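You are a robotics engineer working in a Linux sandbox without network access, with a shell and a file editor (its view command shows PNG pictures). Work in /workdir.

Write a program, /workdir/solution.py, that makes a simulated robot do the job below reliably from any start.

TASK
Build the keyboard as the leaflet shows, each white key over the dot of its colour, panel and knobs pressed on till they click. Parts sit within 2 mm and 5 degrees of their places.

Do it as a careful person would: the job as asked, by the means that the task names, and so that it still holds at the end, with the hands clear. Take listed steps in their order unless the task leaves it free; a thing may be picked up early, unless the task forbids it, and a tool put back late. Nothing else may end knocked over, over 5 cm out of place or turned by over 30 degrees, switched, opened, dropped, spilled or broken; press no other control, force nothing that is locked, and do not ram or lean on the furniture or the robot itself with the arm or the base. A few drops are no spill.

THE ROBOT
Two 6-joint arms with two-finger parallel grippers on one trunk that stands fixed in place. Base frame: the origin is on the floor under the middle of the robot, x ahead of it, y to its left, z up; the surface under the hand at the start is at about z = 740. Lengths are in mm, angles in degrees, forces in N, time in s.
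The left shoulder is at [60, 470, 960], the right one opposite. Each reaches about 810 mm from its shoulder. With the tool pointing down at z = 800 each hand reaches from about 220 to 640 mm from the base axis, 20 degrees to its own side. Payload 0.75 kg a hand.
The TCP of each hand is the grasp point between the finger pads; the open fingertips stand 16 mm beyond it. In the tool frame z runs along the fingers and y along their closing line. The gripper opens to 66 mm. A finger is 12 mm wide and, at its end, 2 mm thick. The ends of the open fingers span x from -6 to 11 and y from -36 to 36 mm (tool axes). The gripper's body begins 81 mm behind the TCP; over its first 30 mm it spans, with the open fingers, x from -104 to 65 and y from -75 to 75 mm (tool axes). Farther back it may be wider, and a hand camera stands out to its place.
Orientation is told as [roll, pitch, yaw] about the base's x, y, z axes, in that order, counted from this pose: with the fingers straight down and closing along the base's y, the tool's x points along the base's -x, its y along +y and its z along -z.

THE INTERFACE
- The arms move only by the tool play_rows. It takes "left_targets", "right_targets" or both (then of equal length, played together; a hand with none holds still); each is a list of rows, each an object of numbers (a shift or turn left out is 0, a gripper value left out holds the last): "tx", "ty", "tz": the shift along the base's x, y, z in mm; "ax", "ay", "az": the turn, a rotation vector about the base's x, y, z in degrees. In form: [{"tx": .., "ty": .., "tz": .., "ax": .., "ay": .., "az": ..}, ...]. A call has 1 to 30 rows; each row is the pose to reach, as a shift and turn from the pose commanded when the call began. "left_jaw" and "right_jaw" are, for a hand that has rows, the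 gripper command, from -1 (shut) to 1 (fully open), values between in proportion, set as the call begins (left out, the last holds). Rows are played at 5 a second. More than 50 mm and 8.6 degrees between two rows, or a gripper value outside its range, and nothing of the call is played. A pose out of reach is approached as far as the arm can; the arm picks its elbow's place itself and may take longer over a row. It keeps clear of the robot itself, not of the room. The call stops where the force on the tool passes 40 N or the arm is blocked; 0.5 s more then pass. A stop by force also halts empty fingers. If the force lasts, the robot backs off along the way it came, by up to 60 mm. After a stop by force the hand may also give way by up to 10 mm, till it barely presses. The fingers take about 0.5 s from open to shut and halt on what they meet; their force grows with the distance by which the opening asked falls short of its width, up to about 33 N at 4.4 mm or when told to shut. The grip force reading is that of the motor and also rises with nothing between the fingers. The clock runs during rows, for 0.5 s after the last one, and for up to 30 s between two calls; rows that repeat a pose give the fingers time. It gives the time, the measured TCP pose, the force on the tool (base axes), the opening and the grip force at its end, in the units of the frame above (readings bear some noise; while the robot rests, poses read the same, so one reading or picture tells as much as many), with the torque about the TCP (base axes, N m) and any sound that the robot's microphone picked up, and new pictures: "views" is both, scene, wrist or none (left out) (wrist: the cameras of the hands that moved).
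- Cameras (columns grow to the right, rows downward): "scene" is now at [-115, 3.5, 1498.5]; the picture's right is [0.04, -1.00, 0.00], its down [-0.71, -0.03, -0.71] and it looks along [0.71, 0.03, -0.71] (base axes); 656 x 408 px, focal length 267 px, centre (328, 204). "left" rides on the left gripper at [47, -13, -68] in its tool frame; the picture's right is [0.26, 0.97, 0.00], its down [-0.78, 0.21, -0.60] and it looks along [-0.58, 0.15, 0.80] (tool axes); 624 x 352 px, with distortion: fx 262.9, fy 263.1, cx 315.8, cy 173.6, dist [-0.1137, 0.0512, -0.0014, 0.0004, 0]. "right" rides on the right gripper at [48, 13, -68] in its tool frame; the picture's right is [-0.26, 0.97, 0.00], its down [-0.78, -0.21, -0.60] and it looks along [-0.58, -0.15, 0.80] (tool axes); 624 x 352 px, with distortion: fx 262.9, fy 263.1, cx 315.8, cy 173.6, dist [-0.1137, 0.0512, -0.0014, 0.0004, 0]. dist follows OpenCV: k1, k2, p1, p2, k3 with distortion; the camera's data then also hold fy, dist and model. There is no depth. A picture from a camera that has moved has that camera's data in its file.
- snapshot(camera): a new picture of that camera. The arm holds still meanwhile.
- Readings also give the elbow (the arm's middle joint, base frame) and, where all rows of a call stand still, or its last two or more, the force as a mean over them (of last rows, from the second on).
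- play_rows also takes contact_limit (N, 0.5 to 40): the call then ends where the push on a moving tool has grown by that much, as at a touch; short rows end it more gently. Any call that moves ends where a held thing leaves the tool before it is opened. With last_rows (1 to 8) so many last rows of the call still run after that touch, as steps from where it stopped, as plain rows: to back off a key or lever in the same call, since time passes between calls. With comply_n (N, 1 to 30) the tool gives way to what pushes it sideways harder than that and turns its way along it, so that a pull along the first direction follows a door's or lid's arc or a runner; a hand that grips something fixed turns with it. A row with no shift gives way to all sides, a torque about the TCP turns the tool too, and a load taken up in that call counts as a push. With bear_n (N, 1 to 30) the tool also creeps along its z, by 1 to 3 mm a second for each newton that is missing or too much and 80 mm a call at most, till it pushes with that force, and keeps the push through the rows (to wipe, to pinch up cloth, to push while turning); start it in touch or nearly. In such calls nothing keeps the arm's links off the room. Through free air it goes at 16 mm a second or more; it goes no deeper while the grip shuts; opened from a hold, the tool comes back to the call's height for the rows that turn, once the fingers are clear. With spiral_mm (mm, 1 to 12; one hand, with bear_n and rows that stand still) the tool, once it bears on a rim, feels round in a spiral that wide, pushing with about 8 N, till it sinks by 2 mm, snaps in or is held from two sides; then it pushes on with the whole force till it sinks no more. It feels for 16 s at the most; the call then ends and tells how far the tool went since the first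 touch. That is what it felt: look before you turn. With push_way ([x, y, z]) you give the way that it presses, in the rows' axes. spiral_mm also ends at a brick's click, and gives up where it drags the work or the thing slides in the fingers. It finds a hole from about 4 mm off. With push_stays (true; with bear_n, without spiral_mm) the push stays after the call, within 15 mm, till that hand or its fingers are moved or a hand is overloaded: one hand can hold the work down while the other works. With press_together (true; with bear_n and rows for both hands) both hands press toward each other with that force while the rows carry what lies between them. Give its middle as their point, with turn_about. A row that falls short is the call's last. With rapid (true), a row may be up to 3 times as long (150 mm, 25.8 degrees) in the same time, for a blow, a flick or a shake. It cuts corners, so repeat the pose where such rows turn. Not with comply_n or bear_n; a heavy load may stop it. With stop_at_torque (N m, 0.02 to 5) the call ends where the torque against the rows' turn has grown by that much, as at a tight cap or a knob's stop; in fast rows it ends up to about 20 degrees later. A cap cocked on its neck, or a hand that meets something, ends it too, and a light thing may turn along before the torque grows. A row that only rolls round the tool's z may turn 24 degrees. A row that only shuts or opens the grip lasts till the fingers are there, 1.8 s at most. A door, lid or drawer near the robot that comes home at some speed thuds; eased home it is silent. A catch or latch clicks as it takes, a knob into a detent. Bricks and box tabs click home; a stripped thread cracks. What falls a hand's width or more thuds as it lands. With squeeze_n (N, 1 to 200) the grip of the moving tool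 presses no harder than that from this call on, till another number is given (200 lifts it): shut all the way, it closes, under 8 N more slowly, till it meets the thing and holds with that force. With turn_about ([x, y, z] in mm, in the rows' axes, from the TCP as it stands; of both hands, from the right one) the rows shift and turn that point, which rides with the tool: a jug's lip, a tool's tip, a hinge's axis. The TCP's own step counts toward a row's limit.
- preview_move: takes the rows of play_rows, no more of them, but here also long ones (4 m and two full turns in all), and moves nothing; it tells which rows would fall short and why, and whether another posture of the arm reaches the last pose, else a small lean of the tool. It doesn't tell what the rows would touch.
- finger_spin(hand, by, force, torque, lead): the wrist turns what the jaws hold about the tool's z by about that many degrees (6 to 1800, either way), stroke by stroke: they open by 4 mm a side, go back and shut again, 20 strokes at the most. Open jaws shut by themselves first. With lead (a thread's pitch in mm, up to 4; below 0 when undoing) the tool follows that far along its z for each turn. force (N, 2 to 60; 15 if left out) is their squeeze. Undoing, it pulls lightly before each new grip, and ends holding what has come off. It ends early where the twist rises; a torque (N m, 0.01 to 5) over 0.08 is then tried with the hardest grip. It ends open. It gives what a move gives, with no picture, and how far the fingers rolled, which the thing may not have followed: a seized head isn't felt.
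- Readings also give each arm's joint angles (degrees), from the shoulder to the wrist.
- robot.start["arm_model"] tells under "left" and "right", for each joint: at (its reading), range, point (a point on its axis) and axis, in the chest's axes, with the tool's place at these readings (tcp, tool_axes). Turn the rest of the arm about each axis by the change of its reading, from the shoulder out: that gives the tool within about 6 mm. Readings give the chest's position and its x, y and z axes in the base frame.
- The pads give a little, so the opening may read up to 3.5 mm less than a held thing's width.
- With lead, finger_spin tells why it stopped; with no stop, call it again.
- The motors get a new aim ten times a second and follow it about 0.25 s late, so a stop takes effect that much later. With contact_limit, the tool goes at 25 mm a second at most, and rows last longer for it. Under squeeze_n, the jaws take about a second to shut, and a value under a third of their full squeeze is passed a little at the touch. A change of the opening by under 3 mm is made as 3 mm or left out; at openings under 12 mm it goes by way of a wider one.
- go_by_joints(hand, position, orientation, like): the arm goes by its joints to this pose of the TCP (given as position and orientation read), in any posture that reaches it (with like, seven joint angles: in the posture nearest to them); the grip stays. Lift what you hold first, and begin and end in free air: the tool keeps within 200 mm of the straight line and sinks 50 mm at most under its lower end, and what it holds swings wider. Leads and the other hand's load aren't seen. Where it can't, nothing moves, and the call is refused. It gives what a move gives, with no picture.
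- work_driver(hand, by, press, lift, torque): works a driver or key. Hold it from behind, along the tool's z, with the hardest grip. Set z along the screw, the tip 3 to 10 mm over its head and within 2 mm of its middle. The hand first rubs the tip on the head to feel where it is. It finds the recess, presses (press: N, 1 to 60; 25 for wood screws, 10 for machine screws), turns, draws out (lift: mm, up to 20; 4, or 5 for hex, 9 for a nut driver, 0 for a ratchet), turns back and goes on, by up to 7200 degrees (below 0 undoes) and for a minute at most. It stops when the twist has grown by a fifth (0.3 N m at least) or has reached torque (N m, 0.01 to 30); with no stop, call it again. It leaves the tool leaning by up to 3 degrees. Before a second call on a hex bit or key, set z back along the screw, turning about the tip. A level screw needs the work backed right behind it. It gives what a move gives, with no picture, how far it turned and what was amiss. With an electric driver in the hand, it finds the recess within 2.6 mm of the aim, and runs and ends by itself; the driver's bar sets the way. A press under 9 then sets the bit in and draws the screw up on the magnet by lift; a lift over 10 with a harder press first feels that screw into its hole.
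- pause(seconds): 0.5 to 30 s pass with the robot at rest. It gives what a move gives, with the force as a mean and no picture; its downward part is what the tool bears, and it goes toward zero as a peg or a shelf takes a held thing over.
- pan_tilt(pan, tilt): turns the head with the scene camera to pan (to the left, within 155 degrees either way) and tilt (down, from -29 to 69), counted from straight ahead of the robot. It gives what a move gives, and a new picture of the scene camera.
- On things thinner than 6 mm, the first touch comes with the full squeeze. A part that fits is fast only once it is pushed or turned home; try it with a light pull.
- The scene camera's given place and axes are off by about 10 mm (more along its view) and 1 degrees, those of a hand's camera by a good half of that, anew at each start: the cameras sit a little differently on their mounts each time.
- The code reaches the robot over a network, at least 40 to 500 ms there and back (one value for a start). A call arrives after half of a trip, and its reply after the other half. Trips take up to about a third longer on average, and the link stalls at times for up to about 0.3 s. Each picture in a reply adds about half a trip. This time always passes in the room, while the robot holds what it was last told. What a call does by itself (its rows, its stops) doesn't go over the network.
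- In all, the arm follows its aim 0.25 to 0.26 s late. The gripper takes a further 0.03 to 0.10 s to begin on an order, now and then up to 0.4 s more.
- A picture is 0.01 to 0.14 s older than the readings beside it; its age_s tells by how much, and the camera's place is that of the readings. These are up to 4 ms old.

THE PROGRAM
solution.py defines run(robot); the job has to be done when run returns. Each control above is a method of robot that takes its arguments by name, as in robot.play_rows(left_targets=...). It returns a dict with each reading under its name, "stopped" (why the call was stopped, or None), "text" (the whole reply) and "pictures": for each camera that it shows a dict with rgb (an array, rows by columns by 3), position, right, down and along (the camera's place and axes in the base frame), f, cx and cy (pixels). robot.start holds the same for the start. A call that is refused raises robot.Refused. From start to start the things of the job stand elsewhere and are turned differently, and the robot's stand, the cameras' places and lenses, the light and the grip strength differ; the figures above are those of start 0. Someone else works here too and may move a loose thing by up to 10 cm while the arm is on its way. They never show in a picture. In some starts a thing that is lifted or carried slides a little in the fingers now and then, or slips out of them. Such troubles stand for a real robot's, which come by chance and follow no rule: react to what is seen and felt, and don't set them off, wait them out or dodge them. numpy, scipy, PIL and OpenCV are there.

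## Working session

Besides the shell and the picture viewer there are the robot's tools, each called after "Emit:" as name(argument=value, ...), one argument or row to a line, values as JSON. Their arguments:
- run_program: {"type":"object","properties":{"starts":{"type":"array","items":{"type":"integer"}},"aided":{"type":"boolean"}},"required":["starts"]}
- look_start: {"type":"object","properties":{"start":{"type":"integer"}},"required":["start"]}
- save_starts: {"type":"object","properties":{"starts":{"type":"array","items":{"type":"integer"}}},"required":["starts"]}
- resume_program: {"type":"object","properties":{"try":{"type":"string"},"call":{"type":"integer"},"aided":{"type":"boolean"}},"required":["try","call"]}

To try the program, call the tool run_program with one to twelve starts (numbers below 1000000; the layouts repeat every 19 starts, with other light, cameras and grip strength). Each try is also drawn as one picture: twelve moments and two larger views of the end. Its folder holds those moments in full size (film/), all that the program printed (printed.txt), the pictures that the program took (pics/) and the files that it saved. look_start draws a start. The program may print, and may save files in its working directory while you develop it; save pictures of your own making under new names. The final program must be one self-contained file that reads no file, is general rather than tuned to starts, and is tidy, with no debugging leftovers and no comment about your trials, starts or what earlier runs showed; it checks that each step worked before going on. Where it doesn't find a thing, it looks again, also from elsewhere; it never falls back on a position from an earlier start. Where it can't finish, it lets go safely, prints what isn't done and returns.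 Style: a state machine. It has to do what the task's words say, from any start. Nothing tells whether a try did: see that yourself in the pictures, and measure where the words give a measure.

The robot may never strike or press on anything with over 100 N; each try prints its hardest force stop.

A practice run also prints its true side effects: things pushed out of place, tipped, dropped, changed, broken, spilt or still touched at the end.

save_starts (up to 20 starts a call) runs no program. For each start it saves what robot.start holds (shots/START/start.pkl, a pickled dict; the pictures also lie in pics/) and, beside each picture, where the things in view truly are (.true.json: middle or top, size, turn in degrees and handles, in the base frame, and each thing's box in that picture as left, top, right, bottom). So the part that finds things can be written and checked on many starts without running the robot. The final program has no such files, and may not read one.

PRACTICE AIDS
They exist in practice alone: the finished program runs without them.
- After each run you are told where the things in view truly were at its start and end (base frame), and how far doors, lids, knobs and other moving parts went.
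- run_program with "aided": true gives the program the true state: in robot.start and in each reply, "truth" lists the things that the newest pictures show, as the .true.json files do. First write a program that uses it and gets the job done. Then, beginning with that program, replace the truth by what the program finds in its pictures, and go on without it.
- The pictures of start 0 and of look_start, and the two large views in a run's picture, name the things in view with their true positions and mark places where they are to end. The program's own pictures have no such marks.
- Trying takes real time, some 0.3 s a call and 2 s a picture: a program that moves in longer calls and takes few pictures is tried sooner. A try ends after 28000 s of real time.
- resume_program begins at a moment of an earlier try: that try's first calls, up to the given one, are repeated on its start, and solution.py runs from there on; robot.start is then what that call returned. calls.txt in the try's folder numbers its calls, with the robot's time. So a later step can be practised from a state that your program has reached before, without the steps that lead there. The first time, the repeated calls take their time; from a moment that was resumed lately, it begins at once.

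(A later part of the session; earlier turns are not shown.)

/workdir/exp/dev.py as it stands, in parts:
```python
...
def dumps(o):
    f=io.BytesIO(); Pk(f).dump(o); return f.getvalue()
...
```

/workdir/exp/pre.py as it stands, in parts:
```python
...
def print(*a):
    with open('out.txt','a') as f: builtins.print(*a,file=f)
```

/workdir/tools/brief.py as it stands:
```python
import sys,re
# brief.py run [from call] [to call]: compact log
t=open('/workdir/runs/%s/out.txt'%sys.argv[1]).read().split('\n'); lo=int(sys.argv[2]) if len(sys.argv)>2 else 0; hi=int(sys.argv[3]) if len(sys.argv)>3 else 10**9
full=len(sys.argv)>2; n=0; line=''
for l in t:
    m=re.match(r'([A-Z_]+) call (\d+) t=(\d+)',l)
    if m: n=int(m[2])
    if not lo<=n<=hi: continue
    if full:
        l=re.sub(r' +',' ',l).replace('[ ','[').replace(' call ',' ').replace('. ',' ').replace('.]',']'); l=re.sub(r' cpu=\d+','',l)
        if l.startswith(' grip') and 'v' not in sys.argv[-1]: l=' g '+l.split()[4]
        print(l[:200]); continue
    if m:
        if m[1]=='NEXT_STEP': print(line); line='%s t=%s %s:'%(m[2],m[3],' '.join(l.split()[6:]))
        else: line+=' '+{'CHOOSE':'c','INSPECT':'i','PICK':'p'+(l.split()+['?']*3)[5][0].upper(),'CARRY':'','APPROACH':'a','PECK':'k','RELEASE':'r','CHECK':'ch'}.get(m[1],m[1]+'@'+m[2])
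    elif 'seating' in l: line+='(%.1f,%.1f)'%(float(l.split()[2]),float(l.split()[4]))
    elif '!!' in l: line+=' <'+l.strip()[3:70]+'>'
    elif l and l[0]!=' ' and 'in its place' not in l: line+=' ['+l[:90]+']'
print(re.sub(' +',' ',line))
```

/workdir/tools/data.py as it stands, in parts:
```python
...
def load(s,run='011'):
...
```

```bash
cd /workdir; python3 tools/brief.py 026_start169 | cut -c1-900; python3 tools/brief.py 026_start169 415 460 v
```

```text
 CALIBRATE@0 SURVEY@24
48 t=199 contact strip: c i pR  a k(1.7,6.2) k(1.3,2.3) r ch(1.4,-1.0)(1.4,-1.0) DONE@68
68 t=252 red key: c i pL  a k(0.9,5.8) r ch(0.6,-0.2)(0.6,-0.2) DONE@86
86 t=297 orange key: c i pR  a k(3.0,15.4) k(0.7,8.0)(0.7,1.9) r ch(1.4,6.7)(1.4,6.7) DONE@107
107 t=347 yellow key: c i pL  STAGE@115 c i pR  a k(2.1,14.7) k(2.6,15.2) k(1.0,9.3)(0.8,3.1) r ch(0.6,-0.3)(0.6,-0.3) DONE@145
145 t=440 green key: c i pR  a k(0.7,9.5) r ch(0.5,-0.1)(0.5,-0.1) DONE@161
161 t=480 teal key: c i pL c i pL  STAGE@177 c i pR  a k(0.5,7.3)(0.3,1.4) r ch(0.4,-0.1)(0.4,-0.1) DONE@199
199 t=580 blue key: c i pR  a k(1.6,12.6) k(1.4,12.5) k(1.2,12.4) k(3.8,12.2) k(1.5,12.4) k(1.1,12.4) k(1.7,12.6) k(3.7,15.3) k  STAGE@239 c i pR  a k(0.5,8.1)(8.6,2.6) k(6.7,15.1) k(0.8,8.3)(8.7,2.9) k(3.4,12.9) k(1.8,10.2)(2.1,9.6) k(0.9,10.0)(1.2,10.1) k(2.6,10.6) k(1.1,11.0) k  STAGE@288 c i pR  a k(0.9,12.6) k(1.3,12.1) k(1.0,11.0) k(2.1,10.8) k(2.4,14.7) k(0.4,10.8) k(1.4,10.9) k(3.5,10.3) k  STAGE@334 c i pR  a k(0.5,7.7)(0.3,2.1) r ch(0.8,0.6)(0.8,0.6) DONE@355
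355 t=896 purple key: c i pL  STAGE@363 c i pR  a k(3.3,16.3) k(9.9,9.4) k(3.1,12.1) k(2.5,11.4) k(2.9,15.1) k(0.8,11.6) k(14.3,11.2) k(0.2,6.6)(0.1,1.7) r ch(0.5,-0.5)(0.5,-0.5) DONE@414
414 t=1036 pink key: c i pR c i pR <432 stopped in row 4 (right hand): the held thing left the tool; th> [stopped: stopped in row 4 (right hand): the held thing left the tool; the commanded pose i] BACK_OFF@432 LOST@432 c i pR <440 stopped in row 3 (right hand): the held thing left the tool; th> [stopped: stopped in row 3 (right hand): the held thing left the tool; the commanded pose i] BACK_OFF@440 LOST@440 c i pR <448 stopped in row 3 (right hand): the held thing left the tool; th> [stopped: stopped in row 3 (right hand): the held thing left the tool; the commanded pose i] BACK_OFF@448 LOST@448 c i pR <456 stopped in row 3 (right hand): the held thing left the tool; th> [stopped: stopped in row 3 (right hand): the held thing left the tool; the commanded pose i] BACK_OFF@456 LOST@456 c i pR <464 stopped in row 3 (right hand): the held thing left the tool; th> [stopped: stopped in row 3 
PICK 417 t=1054 right pink key
 sink 420 drop 11.0 lag 2.4 miss [1.57 -0.58 1.94] [-0.3 0.2 0.1] q [1 64 50 42 59 103] F [12.4, 0.3, -2.5]
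 grip 421 0.0 -> 0.0 22.5
 grip 422 48.6 -> 49.0 0.0
CHOOSE 423 t=1066 right pink key
 -> right pink [234 -294 -13 19 20 89] cost 45.4 fit inf site [24.0 0.0 9.4] lean 42 open 48
INSPECT 423 t=1066 right pink key
 observe 425 right gone: ['pink'] new: [('pink', 0.92)]
 measure 425 427 True [0.95 0.89] pink [0.3 -0.5 -1.3 0.6 -0.9 0.4] at [240.8 -287.0 -19.4 0.2 -0.1 87.0]
 -> right pink [241 -287 -19 0 -0 87] cost 45.3 fit inf site [24.6 0.0 12.2] lean 42 open 40
PICK 427 t=1086 right pink key
 sink 430 drop 11.0 lag 1.7 miss [2.32 0.02 1.71] [-0.1 0.3 -0.3] q [-0 66 46 43 61 92] F [-2.8, -1.7, 6.7]
 grip 431 0.0 -> 22.8 31.2
 !! 432 stopped in row 4 (right hand): the held thing left the tool; the commanded pose is now the measured one
stopped: stopped in row 4 (right hand): the held thing left the tool; the commanded pose is now the measured one
BACK_OFF 432 t=1097 right pink key
LOST 432 t=1097 right pink key
 observe 433 right gone: [] new: [('pink', 0.91)]
CHOOSE 433 t=1100 right pink key
 -> right pink [235 -282 -18 -1 0 90] cost 44.5 fit inf site [24.1 0.0 11.9] lean 36 open 41
INSPECT 433 t=1100 right pink key
 observe 434 right gone: [] new: []
 measure 434 435 True [0.88 0.88] pink [-0.1 0.5 -1.1 3.2 0.7 -0.4] at [235.3 -282.4 -19.4 0.1 -0.0 90.0]
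 -> right pink [235 -282 -19 0 -0 90] cost 45.4 fit inf site [29.3 0.0 12.3] lean 35 open 40
PICK 435 t=1109 right pink key
 sink 438 drop 11.0 lag 3.9 miss [3.90 0.88 3.86] [-0.6 0.6 -0.5] q [2 66 43 34 64 97] F [3.5, 0.0, 2.2]
 grip 439 0.0 -> 23.1 31.1
 !! 440 stopped in row 3 (right hand): the held thing left the tool; the commanded pose is now the measured one
stopped: stopped in row 3 (right hand): the held thing left the tool; the commanded pose is now the measured one
BACK_OFF 440 t=1119 right pink key
LOST 440 t=1119 right pink key
 observe 441 right gone: [] new: [('pink', 0.96)]
CHOOSE 441 t=1122 right pink key
 -> right pink [235 -280 -18 -0 1 90] cost 44.3 fit inf site [24.2 0.0 11.8] lean 36 open 40
INSPECT 441 t=1122 right pink key
 observe 442 right gone: [] new: []
 measure 442 443 True [0.88 0.91] pink [-0.1 0.8 -1.1 4.0 0.5 -0.3] at [235.1 -279.8 -19.4 0.1 -0.0 90.0]
 -> right pink [235 -280 -19 0 -0 90] cost 45.5 fit inf site [24.3 0.0 12.3] lean 37 open 40
PICK 443 t=1132 right pink key
 sink 446 drop 11.0 lag 1.6 miss [2.24 0.54 1.63] [-0.1 0.3 -0.3] q [2 66 44 36 64 95] F [-5.9, -1.6, 3.4]
 grip 447 0.0 -> 23.0 31.4
 !! 448 stopped in row 3 (right hand): the held thing left the tool; the commanded pose is now the measured one
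stopped: stopped in row 3 (right hand): the held thing left the tool; the commanded pose is now the measured one
BACK_OFF 448 t=1142 right pink key
LOST 448 t=1142 right pink key
 observe 449 right gone: [] new: [('pink', 0.96)]
CHOOSE 449 t=1146 right pink key
 -> right pink [235 -279 -18 -0 1 90] cost 44.3 fit inf site [8.0 0.0 11.7] lean 31 open 41
INSPECT 449 t=1146 right pink key
 observe 450 right gone: [] new: []
 measure 450 451 True [0.86 0.90] pink [-0.2 0.6 -1.7 4.7 1.2 -0.6] at [235.3 -278.6 -19.4 0.1 -0.0 90.0]
 -> right pink [235 -279 -19 0 -0 90] cost 45.5 fit inf site [24.0 0.0 12.3] lean 35 open 40
PICK 451 t=1155 right pink key
 sink 454 drop 11.0 lag 1.8 miss [2.41 0.70 1.77] [-0.5 0.2 -0.5] q [2 66 43 33 64 96] F [-15.8, -2.1, 5.7]
 grip 455 0.0 -> 23.0 31.2
 !! 456 stopped in row 3 (right hand): the held thing left the tool; the commanded pose is now the measured one
stopped: stopped in row 3 (right hand): the held thing left the tool; the commanded pose is now the measured one
BACK_OFF 456 t=1165 right pink key
LOST 456 t=1165 right pink key
 observe 457 right gone: [] new: [('pink', 0.96)]
CHOOSE 457 t=1168 right pink key
 -> right pink [235 -277 -19 -1 -0 90] cost 44.8 fit inf site [24.1 0.0 12.1] lean 35 open 40
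INSPECT 457 t=1168 right pink key
 observe 458 right gone: [] new: []
 measure 458 459 True [0.87 0.91] pink [-0.3 0.8 -1.1 3.5 0.6 -0.4] at [235.0 -277.1 -19.4 0.1 -0.0 89.9]
 -> right pink [235 -277 -19 0 -0 90] cost 45.4 fit inf site [26.9 0.0 12.3] lean 36 open 40
PICK 459 t=1178 right pink key
 sink 462 drop 11.0 lag 1.5 miss [1.96 -0.34 1.52] [-0.3 0.2 -0.4] q [2 66 44 35 63 95] F [-8.7, -1.1, 4.5]
 grip 463 0.0 -> 22.4 30.9
 !! 464 stopped in row 3 (right hand): the held thing left the tool; the commanded pose is now the measured one
stopped: stopped in row 3 (right hand): the held thing left the tool; the commanded pose is now the measured one
```

```bash
cd /workdir; cat tools/pics.py; ls runs/026_start169 | head -20; sed -n 425,445p runs/026_start169/calls.txt | cut -c1-250
```

```text
from replay import *
# pics.py run n1,n2 [scale] [cols] [flags t=things f=fingers n=no case] [crop l,t,r,b]
a=sys.argv; R=Run(a[1]); fl=a[5] if len(a)>5 else ''
montage([R.pic(int(n),float(a[3]) if len(a)>3 else 1.0,'n' not in fl,'t' in fl,.55 if 'g' in fl else .8,eval(a[6]) if len(a)>6 else None,'f' in fl) for n in a[2].split(',')],int(a[4]) if len(a)>4 else 3)
calls.txt
film
film.png
log.pkl
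out.txt
pics
printed.txt
solution.py
425 1075.9 s play_rows
426 1083.8 s play_rows
427 1086.2 s play_rows
428 1089.4 s play_rows
429 1091.8 s play_rows
430 1092.8 s play_rows
431 1094.8 s play_rows
432 1096.6 s play_rows
433 1099.7 s play_rows
434 1104.3 s play_rows
435 1109.1 s play_rows
436 1112.3 s play_rows
437 1114.7 s play_rows
438 1116.0 s play_rows
439 1117.8 s play_rows
440 1119.3 s play_rows
441 1122.5 s play_rows
442 1127.2 s play_rows
443 1131.9 s play_rows
444 1135.3 s play_rows
445 1137.7 s play_rows
```

```bash
cd /workdir/tools; python3 pics.py 026_start169 434,435,441,443 1.0 2 tf; cd ..; python3 tools/brief.py 026_start169 199 260 v | cut -c1-170
```

```text
DONE 199 t=580 right teal key
teal key is in its place
NEXT_STEP 199 t=580 right blue key
CHOOSE 199 t=580 right blue key
 -> right blue [55 -168 -10 -1 1 -78] cost 0.9 fit 0.7 site [52.0 -1.7 12.4] lean 33 open 25
INSPECT 199 t=580 right blue key
 observe 200 right gone: [] new: []
 measure 200 201 True [0.97 0.91] blue [-0.5 0.0 0.0 -0.4 -0.0 0.0] at [55.9 -167.7 -10.4 -0.0 -0.1 -78.3]
 -> right blue [56 -168 -10 -0 -0 -78] cost 0.9 fit 0.7 site [52.0 -1.7 12.4] lean 33 open 25
PICK 201 t=588 right blue key
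 sink 204 drop 11.0 lag -0.5 miss [1.34 0.83 -0.47] [0.4 -0.1 0.1] q [35 48 77 -35 70 -49] F [-5.0, -2.4, 2.4]
 grip 205 0.0 -> 11.6 31.0
 held 206 share 0.97 change [0.0 0.1 0.5 -0.0 -0.5 0.1]
CARRY 206 t=598 right blue key
APPROACH 206 t=598 right blue key
 held 207 share 0.97 change [9.2 -0.1 0.7 0.0 -0.4 -0.2]
 case 207 0.73 [-0.51 -0.34 -0.00 0.06 0.00 0.08]
PECK 207 t=603 right blue key
 sink 210 drop 9.2 lag 4.5 miss [2.36 1.57 4.47] [0.4 0.9 0.3] q [48 40 87 -43 36 -100] F [1.5, 1.4, 9.8]
 held 210 share 0.98 change [-0.9 -0.0 0.0 0.0 0.5 0.0]
 case 210 0.77 [-0.04 0.28 0.43 -0.06 0.21 0.03]
 seating aside 1.58 rise 12.55 [0.96 1.36 11.71 0.56 -0.62 -0.08]
PECK 211 t=610 right blue key
 sink 214 drop 9.2 lag 4.2 miss [1.48 1.48 4.17] [0.2 0.9 0.2] q [48 40 87 -43 36 -99] F [0.0, -0.2, 8.1]
 held 214 share 0.98 change [-0.1 -0.0 0.0 -0.0 0.3 0.0]
 case 214 0.72 [0.12 0.26 -0.19 -0.22 0.03 -0.09]
 seating aside 1.45 rise 12.54 [0.82 1.22 11.69 0.50 -0.63 0.08]
PECK 215 t=618 right blue key
 sink 218 drop 9.2 lag 4.5 miss [2.23 1.11 4.50] [0.2 0.6 0.3] q [48 40 87 -43 37 -99] F [-0.9, -2.3, 9.1]
 held 218 share 0.98 change [-0.2 -0.0 0.0 0.0 0.3 0.1]
 case 218 0.74 [0.14 0.14 0.14 -0.02 -0.01 0.02]
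 seating aside 1.23 rise 12.39 [0.69 1.07 12.01 0.36 -0.28 -0.08]
PECK 219 t=625 right blue key
 sink 222 drop 9.2 lag 4.3 miss [2.47 0.77 4.28] [0.4 0.7 0.0] q [48 40 87 -44 36 -99] F [0.2, -0.2, 9.0]
 held 222 share 0.99 change [0.9 0.0 -0.2 -0.0 0.6 0.1]
 case 222 0.77 [-0.10 -0.15 -0.14 0.06 -0.03 0.03]
 seating aside 3.80 rise 12.21 [3.64 0.83 12.13 0.25 -0.05 0.24]
PECK 223 t=632 right blue key
 sink 226 drop 9.2 lag 4.4 miss [1.51 0.78 4.44] [0.2 0.7 -0.3] q [49 40 87 -45 36 -98] F [-2.7, -1.4, 10.1]
 held 226 share 0.95 change [-0.6 -0.0 -0.0 -0.0 0.3 -0.1]
 case 226 0.72 [-0.13 0.12 0.15 0.00 0.03 0.08]
 seating aside 1.52 rise 12.42 [0.60 1.11 11.85 0.02 -0.41 0.23]
PECK 227 t=639 right blue key
 sink 230 drop 9.2 lag 4.1 miss [1.41 1.26 4.12] [0.2 0.7 0.2] q [49 40 88 -46 36 -97] F [-1.5, -1.7, 8.1]
 held 230 share 0.98 change [0.0 -0.0 0.0 -0.0 0.4 0.1]
 case 230 0.74 [0.27 -0.12 -0.30 -0.05 -0.03 -0.11]
 seating aside 1.14 rise 12.45 [0.80 0.71 12.01 0.27 -0.32 0.13]
PECK 231 t=646 right blue key
 sink 234 drop 9.2 lag 4.6 miss [1.64 1.69 4.58] [0.3 0.6 -0.3] q [49 40 88 -47 36 -96] F [-4.2, -2.4, 10.3]
 held 234 share 0.98 change [0.0 -0.0 0.0 -0.0 0.1 -0.0]
 case 234 0.72 [-0.07 0.29 0.13 0.00 -0.01 -0.00]
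 seating aside 1.66 rise 12.63 [-0.14 1.17 11.89 0.07 -0.54 0.36]
PECK 235 t=654 right blue key
 sink 238 drop 9.2 lag 6.5 miss [1.37 1.01 6.49] [-0.1 0.3 -0.1] q [49 40 87 -46 37 -97] F [-4.8, -5.2, 8.3]
 held 238 share 0.97 change [1.2 -0.1 -0.1 0.0 1.2 -0.2]
 case 238 0.76 [0.12 -0.16 0.05 0.02 -0.12 -0.01]
 seating aside 3.68 rise 15.29 [3.30 1.24 14.92 -0.16 1.00 -0.14]
PECK 239 t=661 right blue key
CARRY 239 t=661 right blue key
STAGE 239 t=661 right blue key
 sink 242 drop 26.0 lag 1.0 miss [2.46 2.31 1.00] [0.4 0.3 0.2] q [43 35 106 -59 40 -59] F [-7.1, -3.9, 8.0]
 grip 243 23.9 -> 23.5 0.0
CHOOSE 244 t=672 right blue key
 -> right blue [-5 -156 -11 0 0 -30] cost 1.9 fit 1.0 site [52.0 -1.7 12.4] lean 22 open 25
INSPECT 244 t=672 right blue key
 observe 245 right gone: ['blue'] new: [('blue', 0.92)]
 measure 245 246 True [0.96 0.93] blue [-0.2 0.4 -0.0 -0.1 0.1 -0.0] at [-10.6 -148.5 -10.6 0.0 -0.0 -29.7]
 -> right blue [-11 -149 -11 0 -0 -30] cost 1.9 fit 1.0 site [52.0 -1.7 12.4] lean 22 open 25
PICK 246 t=679 right blue key
 sink 249 drop 11.0 lag -0.9 miss [-1.14 0.08 -0.89] [0.0 -0.2 -0.1] q [38 34 102 -34 39 -86] F [1.1, -0.4, 2.8]
 grip 250 0.0 -> 11.6 31.2
 held 251 share 0.95 change [-0.0 0.0 0.6 -0.2 -0.9 -0.6]
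CARRY 251 t=688 right blue key
APPROACH 251 t=688 right blue key
 held 252 share 0.93 change [0.0 -0.0 -0.1 -0.0 0.7 0.3]
 case 252 0.71 [-0.24 0.58 0.56 -0.18 0.10 -0.05]
PECK 252 t=692 right blue key
 sink 255 drop 9.2 lag 0.2 miss [0.45 -0.37 0.16] [0.2 -0.2 -0.2] q [44 44 76 -22 46 -122] F [2.1, 0.9, 2.3]
 held 255 share 0.96 change [-0.0 0.0 -0.0 0.0 -0.1 -0.0]
 case 255 0.73 [-0.17 -0.14 -0.09 -0.09 0.10 0.12]
 seating aside 0.51 rise 8.10 [0.03 -0.44 8.10 0.19 0.00 0.12]
 held 256 share 0.91 change [8.4 -0.1 0.5 0.1 -0.4 -0.1]
 case 256 0.72 [0.07 0.00 -0.27 -0.09 -0.01 0.00]
 seating aside 8.56 rise 2.61 [8.58 -0.66 2.01 0.28 -0.44 -0.07]
PECK 257 t=702 right blue key
 sink 260 drop 9.2 lag 7.6 miss [3.00 2.46 7.58] [0.7 0.7 0.1] q [45 42 77 -22 46 -121] F [1.9, 0.7, 7.1]
 held 260 share 0.98 change [-8.4 0.1 -0.4 -0.1 0.4 0.1]
 case 260 0.76 [-0.05 -0.22 0.12 0.15 -0.03 0.00]
 seating aside 6.71 rise 15.08 [-5.94 2.73 14.62 0.52 -0.33 0.28]
```

View /workdir/v/a.png

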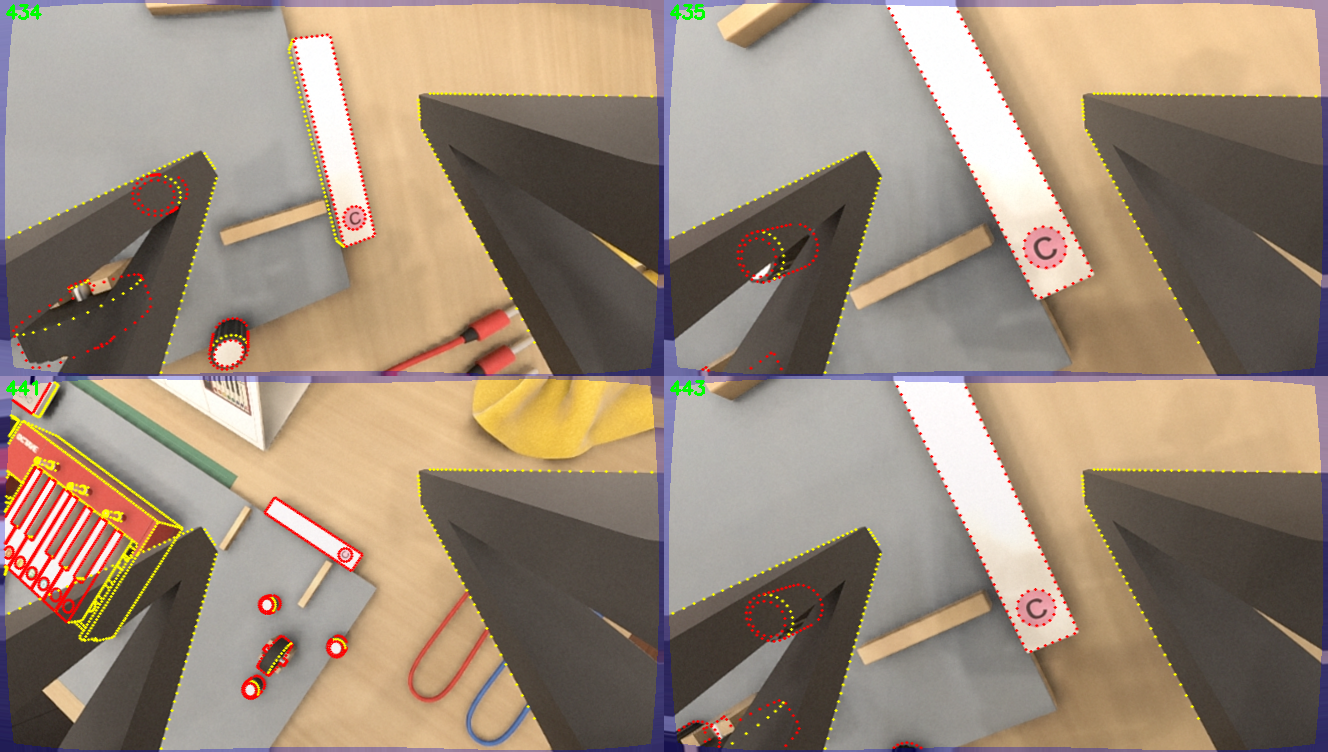

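```bash
cd /workdir; for d in runs/*; do s=${d##*start}; if [ $((s % 19)) -eq 17 ] && [ -f $d/out.txt ]; then echo $d; python3 tools/brief.py ${d#runs/} | grep -a "pink" | cut -c1-400; fi; done; python3 tools/brief.py 026_start169 414 421 v | cut -c1-200; cat tools/replay.py
```

```text
runs/011_start17
 [case [439.4 -87.95 759.5 ] 0.0] [left mount True [ 4. 5.64 1.95 -1.6 0.42 0.15]] [left -150 0 0.79 684 [ 1.79 4.33 -0.11 0.57 -0.1 0.21]] [left -90 105 0.88 513 [-0.8 -1.94 -0.54 -0.28 -0.98 0.09]] [left 0 15 0.82 541 [-0.38 -0.01 0.64 0.11 0.4 -0.03]] [left -30 120 0.82 739 [ 0.15 0.29 0.24 -0.04 0.02 -0.01]] [left -120 60 0.79 428 [-0.71 0.04 -0.71 0.08 -0.01 -0.03]] [left 150 0 0.84 503 [ 0.2
runs/014_start17
runs/015_start17
runs/017_start17
17 t=79 panel: c i pL STAGE@26 c i pR a k(4.9,20.7) k(5.6,20.9) k(5.5,21.3) k(6.1,21.4) k(5.7,21.2) k(4.2,21.1) k(10.5,21.2) k(3.5,21.3) k(1.4,21.2) k(4.9,21.2) k STAGE@74 c i pR a k(4.0,20.9) k(3.7,20.9) k(7.6,21.4) k(6.0,21.3) k(5.8,21.3) k(10.4,21.2) k(6.2,21.3) k(6.0,21.3) k(3.8,21.4) k(5.8,21.4) k STAGE@120 c i pR a k(1.4,5.0) r PRESS@137 <143 heard: snap> <144 stopped in row 3 (right hand): 
runs/018_start17
57 t=178 knob 1: c i pR a k(1.6,10.1) k(0.8,6.2) r <78 heard: snap> ch(1.5,1.0)(1.5,1.0)(2.3,2.5)(2.3,2.5)(2.1,2.1)(2.1,2.1) MEND@85(6.2,1.1) c i pR a RELOCATE@95 a <97 stopped in row 6 (right hand): the arm was blocked; the commande> [stopped: stopped in row 6 (right hand): the arm was blocked; the commanded pose is now the] BACK_OFF@97 <98 stopped in row 5 (right hand): the arm was blocked; the 
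runs/026_start169
414 t=1036 pink key: c i pR c i pR <432 stopped in row 4 (right hand): the held thing left the tool; th> [stopped: stopped in row 4 (right hand): the held thing left the tool; the commanded pose i] BACK_OFF@432 LOST@432 c i pR <440 stopped in row 3 (right hand): the held thing left the tool; th> [stopped: stopped in row 3 (right hand): the held thing left the tool; the commanded pose i] BACK_OFF@4
DONE 414 t=1036 right purple key
purple key is in its place
NEXT_STEP 414 t=1036 right pink key
CHOOSE 414 t=1036 right pink key
 -> right pink [230 -238 3 -122 115 -11] cost 0.8 fit inf site [-8.0 -0.0 4.7] lean 29 open 35
INSPECT 414 t=1036 right pink key
 observe 416 right gone: [] new: []
 measure 416 417 True [0.85 0.80] pink [0.2 0.5 1.2 1.5 0.3 -0.4] at [234.3 -294.1 -13.5 19.5 20.2 89.2]
 -> right pink [234 -294 -13 19 20 89] cost 46.7 fit inf site [44.6 0.0 9.7] lean 40 open 49
PICK 417 t=1054 right pink key
 sink 420 drop 11.0 lag 2.4 miss [1.57 -0.58 1.94] [-0.3 0.2 0.1] q [1 64 50 42 59 103] F [12.4, 0.3, -2.5]
 grip 421 0.0 -> 0.0 22.5
 grip 422 48.6 -> 49.0 0.0

"""Offline replay: R=Run('runs/014_start0'); b,name=R.state(k); getattr(b,name)()"""
from lib import *
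import builtins
exec(compile(open('/workdir/exp/dev.py').read(),'/workdir/exp/dev.py','exec'))
class Refused(Exception): pass
class End(Exception): pass
class Fake:
    replay=1; Refused=Refused
    def __init__(self,run,n): self.run,self.k=run,n; self.start=run.reply(n)
    def __getattr__(self,name):
        def g(**kw):
            self.k+=1
            if self.k>=len(self.run.calls) or self.run.calls[self.k][0]!=name: raise End()
            if isinstance(self.run.calls[self.k][2],str): raise Refused(self.run.calls[self.k][2])
            return self.run.reply(self.k)
        return g
class Run:
    def __init__(self,d):
        self.d=d if d[0]=='/' else '/workdir/runs/'+d; self.__dict__.update(pickle.load(open(self.d+'/log.pkl','rb')))
        self.files={}
        for c in ('left','right','scene'):
            ns=[n for n,x in enumerate(self.calls) if not isinstance(x[2],str) and c in x[2]['pictures']]
            fs=sorted(glob.glob(self.d+'/pics/*_%s.png'%c),key=lambda f:int(os.path.basename(f).split('_')[0]))
            if len(ns)!=len(fs): builtins.print('pictures',c,len(ns),len(fs))
            self.files.update({(n,c):f for n,f in zip(ns,fs)})
    def reply(self,n):
        r=dict(self.calls[n][2]); r['pictures']={c:dict(p,rgb=cv2.imread(self.files[n,c])[...,::-1].copy()) for c,p in r['pictures'].items() if (n,c) in self.files}
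        return r
    def state(self,call,name=None):
        nme,n,blob=[s for s in self.states if s[1]<=call and (name is None or s[0]==name)][-1]
        spy=SPY[0]=Spy(Fake(self,n)); spy.calls=self.calls[:n+1]
        return loads(blob,spy),nme
    def view(self,n):
        _,side,pose,tool,width=[v for v in self.views if v[0]<=n][-1]; n=_
        v=View(self.reply(n)['pictures'][side],pose); v.n,v.side,v.tool,v.width=n,side,tool,width
        fingers=np.zeros_like(v.free)
        for hull in FINGER_HULLS:
            for points in both_fingers(hull,width): fill_hull(fingers,v.project(apply(tool,points)),1)
        v.free[cv2.dilate(fingers,np.ones((9,9),np.uint8))>0]=0
        return v
    def after(self,n):
        nme,k,blob=next(s for s in self.states if s[1]>=n)
        return loads(blob,Spy(Fake(self,0)))
    def pic(self,n,sc=1.0,case=True,things=False,gamma=.8,crop=None,fingers=False):
        v=self.view(n); b=self.after(n); a=b.arms[v.side=='right']; items=[]
        if a.load is not None: items.append((a.load.shape,v.tool@a.load.held))
        if case and b.bench is not None:
            c=b.case if b.case is not None else b.bench.case; sur=b.bench.surroundings(c)
            items+= [(s,p,[x for x in sur if x[0] is not s]+items[:a.load is not None]) for s,p in sur]
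        if things: items+=[(t.shape,t.pose) for t in b.bench.things]
        if fingers: v.free=v.inside; items.append((FingerOutline(v.width),v.tool))
        im=show(v,items,sc=sc,gamma=gamma,crop=crop); cv2.putText(im,str(n),(5,18),0,.6,(0,255,0),2); return im
say=builtins.print
def quiet(): globals()['print']=lambda *a:None
```

```bash
cd /workdir; cat src/60_finding.py
```

```text
# ---------------------------------------------------------------- finding the loose parts

# How much of the red, green and blue light each key's dot takes away.
DOTS = [(0.28, 1.18, 1.29), (0.06, 0.49, 0.95), (0.03, 0.14, 0.85), (0.87, 0.49, 0.89),
        (1.07, 0.40, 0.42), (1.02, 0.79, 0.38), (0.63, 0.97, 0.43), (0.01, 0.26, 0.19)]
PALE = WHITE_KEYS + [STRIP, PANEL]
TIPPED = {BLACK_KEY: (90, -90), WHEEL: (68, -68), STRIP: (), PANEL: (),
          **{key: (25, -25, 90, -90, 180) for key in WHITE_KEYS}}
FLOORS = {STRIP: (8, 0), PANEL: (8, 0), WHEEL: (1.5,)}
SPIN_AXIS = {KNOB: 2, WHEEL: 1}
# The share of its edges that a part usually shows; black on black, many don't.
CLARITY = {BLACK_KEY: 0.85, WHEEL: 0.72}
CLOSE = 240.0
KNOB_AXES = [SAME, turn('y', 180)] + [turn('z', yaw) @ turn('y', tilt) for tilt in (30, 60, 90, 120) for yaw in range(0, 360, 30)]


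class Thing:
    """A part that was seen. `sure` is false for a white key whose dot has not been read; a `fallen` one lies in or against the case."""

    def __init__(self, shape, pose, quality, sure=True, distance=0.0, square=True, fallen=False):
        self.shape, self.pose, self.quality, self.sure = shape, squared(shape, pose) if square else pose, quality, sure
        self.fallen = fallen
        self.distance, self.rank = distance, quality + 0.2 * sure - distance / 1000

    @property
    def middle(self):
        return apply(self.pose, self.shape.middle)

    @property
    def bottom(self):
        return apply(self.pose, self.shape.corners)[:, 2].min()

    @property
    def on_stand(self):
        return self.shape in (STRIP, PANEL, WHEEL) and self.pose[2, 2] > 0.98 and self.bottom > MAT_Z + (-3 if self.shape is WHEEL else 4)

    def overlaps(self, other):
        core = self.shape.middle + np.linspace(-0.4, 0.4, 21)[:, None] * (self.shape.high - self.shape.low) * longest(self.shape)
        level = shift(z=other.middle[2] - self.middle[2]) @ self.pose
        return (other.shape.depth(apply(inv(other.pose) @ level, core)) > -2).mean() > 0.25


def longest(shape):
    return np.eye(3)[np.argmax(shape.high - shape.low)]


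def squared(shape, pose):
    """Of the poses in which a symmetric part looks the same, the plainest."""
    if shape in (STRIP, WHEEL) and pose[1, 1] < 0:
        pose = pose @ turn('z', 180)
    if shape is WHEEL:
        return pose @ turn('y', np.degrees(np.arctan2(pose[2, 0], pose[2, 2])))
    if shape is KNOB:
        way = pose[0, :2] if abs(pose[2, 2]) > 0.8 else (pose[2, 1], -pose[2, 0])
        return pose @ turn('z', heading(way))
    return pose


def resting(shape, axes, x, y, floor):
    """The pose with these axes whose middle is over a point and whose lowest corner is on a floor."""
    middle = apply(axes, shape.middle)
    return shift(x - middle[0], y - middle[1], floor - apply(axes, shape.corners)[:, 2].min()) @ axes


def freedom(shape, pose, across, height, tilt, yaw):
    """A spread that is given for level and upright ways, in the shape's own frame."""
    upright = pose[2, :3] ** 2
    spread = np.r_[across ** (1 - upright) * height ** upright, tilt ** (1 - upright) * yaw ** upright]
    if shape in SPIN_AXIS:
        spread[3 + SPIN_AXIS[shape]] = 0.001
    if shape is STRIP:
        spread[4] = 0.1
    return spread


def mark_mismatch(view, shape, pose):
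    """How unlike its own a white key's dot or a knob's end looks (under 1: like it), or None if that isn't in sight."""
    def colour(x, radius, z):
        pixels = view.project(apply(pose, np.c_[circle(x, 0, radius, 16), np.full(16, z)]))
        free = view.is_free(pixels)
        return np.maximum(np.median(view.colours(pixels[None, free])[0], 0), 1) if free.mean() > 0.7 else None

    ray = apply(inv(pose), view.pose[:3, 3]) - shape.middle
    facing = ray[2] / norm(ray)
    if shape in WHITE_KEYS and facing > 0.35:
        white, dot = colour(1.0, 5.8, 15.7), colour(-18.1, 5.8, 15.7)
        if white is not None and dot is not None:
            taken, own = np.log(white / dot) + 1e-6, DOTS[WHITE_KEYS.index(shape)]
            return max(angle_between(taken, own) / 14, abs(np.log(norm(taken) / norm(own))) / 1.25)
    end = colour(0, 4.5, 16.0 * (facing > 0)) if shape is KNOB and abs(facing) > 0.3 else None
    if end is None:
        return None
    body = view.paint(np.zeros_like(view.free), shape, pose)
    around = cv2.dilate(body, np.ones((15, 15))) > body
    middling = max(0.42 * np.median(view.rgb[around, 1]), 1.7 * np.percentile(view.rgb[body > 0, 1], 20))
    return (middling / end[1]) ** np.sign(facing)


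def capped(views, pose):
    """Whether the views bear out which end of a knob is its cap."""
    mismatches = [mismatch for mismatch in (mark_mismatch(view, KNOB, pose) for view in views) if mismatch is not None]
    return np.prod(mismatches) < 1


class Search:
    """Finds parts in one view: light and dark patches are matched with outlines, then fitted edge by edge."""

    def __init__(self, view, bench):
        self.view, self.bench, self.known, self.hints = view, bench, bench.fixtures(), []
        self.scale = view.f / norm(view.ground(view.centre - (0, 50), MAT_Z) - view.pose[:3, 3])
        ground = view.ground(np.indices(view.free.shape)[::-1].transpose(1, 2, 0), MAT_Z + 3)
        inland = bench.inland(ground)
        self.rim = inland < 0
        self.open = view.free * (inland > -18) * (norm(ground - view.pose[:3, 3]) < 1.8 * (view.pose[2, 3] - MAT_Z))
        for shape, pose in self.known:
            self.cover(shape, pose)
        red, green, blue = cv2.split(cv2.GaussianBlur(view.rgb, (0, 0), 0.7).clip(8, 255))
        usual = np.median(green[self.open > 0]) if self.open.any() else 128
        around = cv2.medianBlur(np.uint8(np.where(self.open > 0, green, usual)), min(int(70 * self.scale), 120) * 2 + 1)
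        contrast = np.log(green / around)
        warmth, greenness = np.log((red + 10) / (blue + 10)), np.log((green + 10) / np.sqrt((red + 10) * (blue + 10)))
        mat = (self.open > 0) & (np.abs(warmth) < 0.2) & (np.abs(contrast) < 0.1)
        warmth -= np.median(warmth[mat]) if mat.sum() > 2000 else 0
        grey = np.minimum((0.32 - np.abs(warmth - 0.03)) / 0.06, (0.11 - np.abs(greenness - 0.02)) / 0.03)
        self.light = np.minimum((contrast - 0.15) / 0.08, grey).clip(-1, 1).astype(np.float32)
        brown = np.minimum((0.5 - np.abs(warmth - 0.2)) / 0.1, (0.16 - np.abs(greenness - 0.04)) / 0.04)
        self.dark = np.min([(-0.42 - contrast) / 0.3, brown, inland - 8], 0).clip(-1, 1).astype(np.float32)

    def cover(self, shape, pose):
        self.open[cv2.dilate(self.view.paint(np.zeros_like(self.open), shape, pose), np.ones((5, 5))) > 0] = 0

    def shows(self, place):
        return self.view.is_free(self.view.project(place + np.c_[circle(0, 0, 15, 8), np.zeros(8)])).all()

    def patches(self, evidence):
        """Each patch that nothing known explains, the largest first: its place, its area and whether it runs off the table."""
        solid = cv2.morphologyEx(np.uint8(evidence > 0) * self.open, cv2.MORPH_OPEN, np.ones((int(2.5 * self.scale) + 2,) * 2))
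        count, labels, stats, centres = cv2.connectedComponentsWithStats(solid)
        for k in sorted(range(1, count), key=lambda k: -stats[k, 4]):
            place = self.view.ground(centres[k], MAT_Z + 10)
            away = place - self.view.pose[:3, 3]
            area = stats[k, 4] * (away @ self.view.pose[:3, 2]) ** 3 / self.view.f ** 2 / -away[2]
            if area * (evidence[labels == k] > 0.7).mean() > 70:
                yield place, area, k in labels[self.rim]

    def lying(self, shape, axes, place, lift=0):
        pose = resting(shape, axes, *place[:2], 0)
        return shift(z=self.bench.floor(apply(pose, shape.corners)).mean() + lift) @ pose

    def outlines(self, shape, poses, reach):
        evidence = (self.light if shape in PALE else self.dark) * self.open
        return match(self.view, evidence, [(shape, 1)], poses, int(reach * self.scale) + 1, top_only=shape in PALE)

    def fill(self, shape, pose):
        """The part of the outline that is in sight, and the part of that which has the shape's tone."""
        stamp = self.view.paint(np.zeros_like(self.open), shape, pose, top_only=shape in PALE) * self.open > 0
        pixels = self.view.project(apply(pose, shape.samples[:, :3]))
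        seen = self.view.is_free(pixels).mean() * stamp.any()
        if shape is KNOB:
            evidence = np.maximum(self.light, self.dark) if (self.dark[stamp] > 0).sum() > 0.06 * stamp.sum() else self.dark
        else:
            evidence = self.light if shape in PALE else self.dark
        return seen, (evidence[stamp] > -0.5).sum() / (stamp.sum() + 1)

    def fit(self, shape, pose, tries=3):
        """The thing that a guess leads to. One view tells height and tilt only for pale parts, or from close by."""
        distance = norm(apply(pose, shape.middle) - self.view.pose[:3, 3])
        spread = freedom(shape, pose, 8, *((6, 5) if shape in PALE else (1.5, 2) if distance < CLOSE else (0.1, 0.3)), 5)
        near = [item for item in self.known if norm(apply(item[1], item[0].middle) - pose[:3, 3]) < 60 + norm(item[0].high - item[0].low)]
        fit = best_fit([(self.view, shape, near)], pose, spread, np.minimum(spread, (3, 1, 1, 2, 1, 1)), tries, (6, 4, 2.5, 2))
        seen, fill = self.fill(shape, fit.pose)
        quality = min((fit.share + fit.ends) / 2 / CLARITY.get(shape, 1), 1) * min(1, seen + 0.1) * min(1, fill / (0.7 if shape in PALE else 0.55))
        mismatch, sure = mark_mismatch(self.view, shape, fit.pose), True
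        if shape in WHITE_KEYS:
            sure = mismatch is not None and mismatch < 1
            quality *= 1 - 0.05 * mismatch if sure else 0.5 if fit.pose[2, 2] > 0.6 else 0.9
        if shape is KNOB:
            quality *= (0.85 if mismatch is None else 0.6 if mismatch > 1 else 1) * (1 - self.spill(shape, fit.pose))
        corners, ray = apply(fit.pose, shape.corners), self.view.pose[:3, 3] - fit.pose[:3, 3]
        sunk = (self.bench.floor(corners).min() - corners[:, 2]).max()
        quality *= -50 < sunk < 12 and self.bench.inland(apply(fit.pose, shape.middle)) > -5
        return Thing(shape, shift(*ray / ray[2] * max(sunk, 0)) @ fit.pose, quality, sure, distance)

    def spill(self, shape, pose):
        """The part of an outline's surroundings that is as black as the shape itself."""
        stamp = self.view.paint(np.zeros_like(self.open), shape, pose)
        inner, outer = (cv2.dilate(stamp, np.ones((2 * int(gap * self.scale) + 3,) * 2)) for gap in (2, 7))
        return (self.dark * self.open > 0.9)[outer > inner].sum() / ((outer > inner).sum() + 1) * 2

    def explain(self, shapes, model, place, reach, turns, lift=0):
        """Finds where a model's outline fits near a place, then tries the shapes there, first level, then tipped."""
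        poses = [self.lying(model, turn('z', yaw), place, lift) for yaw in turns]
        score, pose = max(self.outlines(model, poses, reach), key=lambda result: result[0], default=(0, None))
        seen, fill = self.fill(model, pose) if score > 0 else (0, 0)
        if seen < 0.6 or fill < (0.5 if model in PALE else 0.4):
            return []
        middle, yaws = apply(pose, model.middle), heading(pose[:3, 0]) + np.linspace(-0.6, 0.6, 5) * turns.step
        things = []
        for rolls in ((0,), TIPPED[model]):
            guesses = []
            for shape, roll, back in itertools.product(shapes, rolls, (0, 180)):
                poses = [self.lying(shape, turn('z', yaw + back) @ turn('x', roll), middle, lift) for yaw in yaws[::1 + (len(rolls) > 2)]]
                for score, pose in self.outlines(shape, poses, 12)[:1]:
                    mismatch = mark_mismatch(self.view, shape, pose)
                    guesses.append((score * (1 if mismatch is None else 2 if mismatch < 1.5 else 0.8), shape, pose))
            guesses.sort(key=lambda guess: -guess[0])
            things += [self.fit(shape, pose) for _, shape, pose in guesses[:2 * len(rolls)]]
            if any(thing.quality > 0.7 for thing in things):
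                break
        return things

    def light_things(self, place, area, shapes):
        things, whites = [], [shape for shape in shapes if shape in WHITE_KEYS]
        if KNOB in shapes and area < 300:
            things.append(self.fit(KNOB, self.lying(KNOB, SAME, place)))
        if PANEL in shapes and area > 4000:
            things += self.explain([PANEL], PANEL, place, 50, range(0, 180, 5), 8)
        if whites and 500 < area and not any(thing.quality > 0.7 for thing in things):
            things += self.explain(whites, WHITE_KEYS[1], place, 40, range(0, 360, 7))
        if STRIP in shapes and 500 < area and not any(thing.quality > 0.7 for thing in things):
            things += self.explain([STRIP], STRIP, place, 60, range(0, 180, 4), 8)
        return things

    def dark_things(self, place, area, shapes):
        things = []
        if BLACK_KEY in shapes and area > 150:
            things += self.explain([BLACK_KEY], BLACK_KEY, place, 35, range(0, 360, 10))
        if WHEEL in shapes and 300 < area < 3000 and not any(thing.quality > 0.8 for thing in things):
            things += self.explain([WHEEL], WHEEL, place, 15, range(0, 180, 10), 5)
        if KNOB in shapes and area < 700 and not any(thing.quality > 0.7 for thing in things):
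            for roll, yaws in ((0, [0]), (180, [0]), (90, range(0, 360, 20))):
                poses = [self.lying(KNOB, turn('z', yaw) @ turn('x', roll), place) for yaw in yaws]
                things += [self.fit(KNOB, pose, 2) for score, pose in self.outlines(KNOB, poses, 10)[:8] if score > 0]
        return things

    def find(self, shapes):
        """The things of these shapes. Patches left unexplained become hints."""
        found = []
        for evidence, explain in ((self.light, self.light_things), (self.dark, self.dark_things)):
            tried = []
            while len(tried) < 16:
                patch = next((patch for patch in self.patches(evidence) if all(norm(patch[0] - old) > 3 for old in tried)), None)
                if patch is None:
                    break
                place, area, runs_off = patch
                tried.append(place)
                best = max([] if runs_off and area > 4000 else explain(place, area, shapes), key=lambda thing: thing.quality, default=None)
                if best is not None and best.quality > 0.5:
                    found.append(best)
                    self.known.append((best.shape, best.pose))
                    self.cover(best.shape, best.pose)
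                elif not runs_off:
                    self.hints.append((place, area))
        return found


class Bench:
    """What is known of the table: the case, the parts fitted to it, the loose parts and unexplained patches."""

    def __init__(self, case):
        self.case = self.mat = case
        self.fitted, self.things, self.hints, self.stands, self.failed, self.bad_spots = [], [], [], [], [], []
        self.missing = [STRIP, *WHITE_KEYS, *[BLACK_KEY] * 5, WHEEL, PANEL, *[KNOB] * 3]

    def inland(self, points):
        """How far points lie within the part of the table that is searched."""
        return TABLE.depth(apply(inv(self.mat), points))

    def floor(self, points):
        """The height of the mat or the table under points."""
        on_mat = MAT.depth(apply(inv(self.mat), points) * (1, 1, 0) + (0, 0, MAT_LEVEL - 1)) > 0
        return self.mat[2, 3] + np.where(on_mat, MAT_LEVEL, TABLE_LEVEL)

    def by_case(self, point):
        return CASE_BASE.depth(apply(inv(self.case), point) * (1, 1, 0) - (0, 0, 5)) > -50

    def behind_case(self, point):
        x, y, _ = apply(inv(self.case), point)
        return CASE.high[0] < x < CASE.high[0] + 80 and CASE.low[1] - 20 < y < CASE.high[1] + 20

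    def fixtures(self):
        return [(CASE_HULL, self.case)] + [(shape, self.case) for shape in self.fitted]

    def observe(self, view):
        """Brings the list of loose things up to date with a view."""
        search = Search(view, self)
        pool, settled = [], []
        for thing in self.things:
            seen, fill = (0, 0) if thing.fallen else search.fill(thing.shape, thing.pose)
            again = [search.fit(thing.shape, thing.pose)] if seen > 0.6 else []
            gone = seen > 0.6 and again[0].distance < max(1.1 * thing.distance, 350) and max(
                [fill] + [search.fill(thing.shape, pose)[1] for _, pose in search.outlines(thing.shape, [thing.pose], 6)]) < 0.4
            if seen > 0.8 and again[0].distance < max(0.9 * thing.distance, CLOSE):
                thing.rank -= 0.2
            pool += [other for other in again if other.quality > 0.5] + [thing] * int(thing.rank > 0 and not gone)
            settled += [other for other in again if other.quality > 0.8 and other.sure]
        for thing in settled:
            search.cover(thing.shape, thing.pose)
        fresh = search.find(list(dict.fromkeys(self.missing)))
        self.things = []
        for thing in sorted(pool + fresh, key=lambda thing: -thing.rank):
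            twins = sum(other.shape is thing.shape and other.sure for other in self.things)
            if twins < self.missing.count(thing.shape) + (not thing.sure) and not any(
                    thing.overlaps(other) or other.overlaps(thing) for other in self.things):
                self.things.append(thing)
        self.hints = [hint for hint in self.hints if norm(hint[0] - view.pose[:3, 3]) > 350 or not search.shows(hint[0])]
        self.hints = [hint for hint in self.hints if all(norm(hint[0] - new[0]) > 25 for new in search.hints)] + search.hints

    def odd_places(self):
        """Where the patches lie that belong to no known thing, the largest first."""
        return [place for place, _ in sorted(self.hints, key=lambda hint: -hint[1])
                if all(thing.shape.depth(apply(inv(thing.pose), place)) < -15 for thing in self.things)]

    def doubts(self):
        """The places that call for a closer look."""
        vague = [thing for thing in self.things if thing.distance > CLOSE and (thing.quality < 0.7 or thing.pose[2, 2] < 0.9 or not thing.sure)]
        return [thing.middle for thing in vague] + self.odd_places()[:6 * (len(self.things) - len(vague) < len(self.missing))]

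    def measure(self, thing, side, above):
        """Fixes a thing's pose from two views. Tells whether it was found in both."""
        shape, others = thing.shape, self.surroundings(self.case) + [
            (other.shape, other.pose) for other in self.things if other is not thing and norm(other.middle - thing.middle) < 130]
        sights, middle = [(side, shape, others), (above, shape, others)], shift(*thing.middle)
        guesses = [thing.pose] + [middle @ turn('z', 180) @ inv(middle) @ thing.pose] * (shape in (BLACK_KEY, PANEL))
        more = [guess @ shift(*slide * longest(shape)) for guess in guesses for slide in (-24, -12, 12, 24) if shape not in SPIN_AXIS]
        if shape is KNOB:
            more = [middle @ axes @ shift(*-shape.middle) for axes in KNOB_AXES]
        fits = []
        for batch in (guesses, more):
            for guess in batch:
                spread = freedom(shape, guess, 6, 6, *((12, 12) if shape is KNOB else (5, 5)))
                fits.append(best_fit(sights, guess, spread, spread * 0.35, 2 if len(batch) > 8 else 6, (8, 5, 4, 3)))
            both = max(fits, key=lambda fit: fit.merit * (1 if shape is not KNOB or capped((side, above), fit.pose) else 0.6))
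            if both.ends > 0.4 and (shape is not KNOB or both.pose[2, 2] > 0.98 and both.share > 0.65):
                break
        pose, exact = self.settled(shape, both.pose, 3.5 if shape in PALE else 10 if shape is KNOB else 6)
        spread = freedom(shape, pose, 3, *((0.1, 0.2) if exact else (0.7, 1)), 2)
        fits = [best_fit([sight], pose, spread, spread * 0.4, 4) for sight in sights]
        self.shares = [fit.share for fit in fits]
        if min(fit.share for fit in fits) < (0.5 if shape is KNOB else 0.35):
            return False
        thing.pose = squared(shape, fits[1].pose)
        return norm(fits[0].pose[:3, 3] - fits[1].pose[:3, 3]) < 4 and (shape is not KNOB or capped((side, above), pose))

    def settled(self, shape, pose, tilt):
        """A pose that is within a tilt of lying flat on the mat, the table or a stand, made exactly so; and whether it was."""
        local = inv(self.case) @ pose
        if shape is KNOB:
            local = squared(shape, local)
        up = np.round(local[2, :3]) * (np.abs(local[2, :3]).max() > np.cos(np.radians(tilt)))
        if up.any():
            axes = frame((0, 0, 0), Rotation.align_vectors([(0, 0, 1)], [local[:3, :3] @ up])[0].as_matrix() @ local[:3, :3])
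            middle = apply(local, shape.middle)
            for floor in MAT_LEVEL + np.array(FLOORS.get(shape, (0, TABLE_LEVEL - MAT_LEVEL))):
                flat = resting(shape, axes, *middle[:2], floor)
                if abs(apply(flat, shape.middle)[2] - middle[2]) < 3.5:
                    return self.case @ flat, True
        return pose, False

    def surroundings(self, case):
        return [(shape, case) for shape in (CASE, *self.fitted)]

    def fit_case(self, view, guess, others):
        """The case's pose in a close view, from its own edges and those of the parts on it; or None."""
        items = self.surroundings(guess)
        sights = [(view, shape, [item for item in items if item[0] is not shape] + others) for shape, _ in items]
        fit = best_fit(sights, guess, (3, 3, 3, 1, 1, 1), (1.5, 1.5, 1, 0.2, 0.2, 0.2), 3)
        if fit.share < 0.58:
            wide = best_fit(sights, guess, (8, 8, 3, 1, 1, 3), (4, 4, 1, 0.2, 0.2, 1.5), 10, (8, 5, 3, 2, 2))
            fit = wide if wide.merit > 1.2 * fit.merit else fit
        self.share = fit.share
        return fit.pose if fit.share > 0.35 and fit.count > 40 else None

    def seated(self, view, shape, slot, case):
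        """Whether a view shows a part in its slot, and no other pose nearby explains the view much better."""
        sights = [(view, shape, self.surroundings(case))]
        tight = best_fit(sights, case @ slot, freedom(shape, slot, 0.5, 0.4, 0.3, 0.4), 0.3, 3, (3, 2, 2))
        free = best_fit(sights, shift(z=4) @ case @ slot, freedom(shape, slot, 0.5, 4, 2, 0.4), freedom(shape, slot, 0.3, 3, 1.5, 0.3), 10, (3, 2, 2))
        rise = seating(shape, inv(case @ slot) @ free.pose)[1]
        self.verdict = tight.share, tight.count, free.merit / (tight.merit + 1e-6), seating(shape, inv(case @ slot) @ free.pose)
        return tight.share > (0.6 if shape in PALE else 0.28) and (free.merit < 1.25 * tight.merit or rise < 2)

    def move_case(self, seen):
        motion = untwist(inv(self.case) @ seen)
        self.case = self.case @ shift(*motion[:2]) @ turn('z', motion[5])

    def take(self, thing):
        self.things.remove(thing)
        if thing.on_stand:
            self.stands.append((STANDS[thing.shape], thing.pose))

    def install(self, shape, slot):
        self.missing.remove(shape)
        self.fitted.append(shape.moved(slot))
```

```bash
cd /workdir/tools; python3 pics.py 026_start169 415,416,417,425 1.0 2 t; cd ..; python3 - <<'E'
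import json,glob
for f in sorted(glob.glob('shots/17/pics/*.true.json'))[:3]:
    d=json.load(open(f)); 
    for t in (d if isinstance(d,list) else d.get('things',d)):
        if 'pink' in json.dumps(t): print(f,json.dumps(t)[:400])
E
```

```text
shots/17/pics/000_left.true.json {"name": "pink dot piano key", "centre": [678.0, -348.0, 752.0], "size": [22.0, 125.0, 16.0], "yaw": 2.0, "tilt": 27, "foot_top_z": [740.0, 765.0], "box": [-9, 182, 67, 197]}
shots/17/pics/000_right.true.json {"name": "pink dot piano key", "centre": [678.0, -348.0, 752.0], "size": [22.0, 125.0, 16.0], "yaw": 2.0, "tilt": 27, "foot_top_z": [740.0, 765.0], "box": [210, 240, 270, 260]}
shots/17/pics/000_scene.true.json {"name": "pink dot piano key", "centre": [678.0, -348.0, 752.0], "size": [22.0, 125.0, 16.0], "yaw": 2.0, "tilt": 27, "foot_top_z": [740.0, 765.0], "box": [411, 143, 432, 149]}
```

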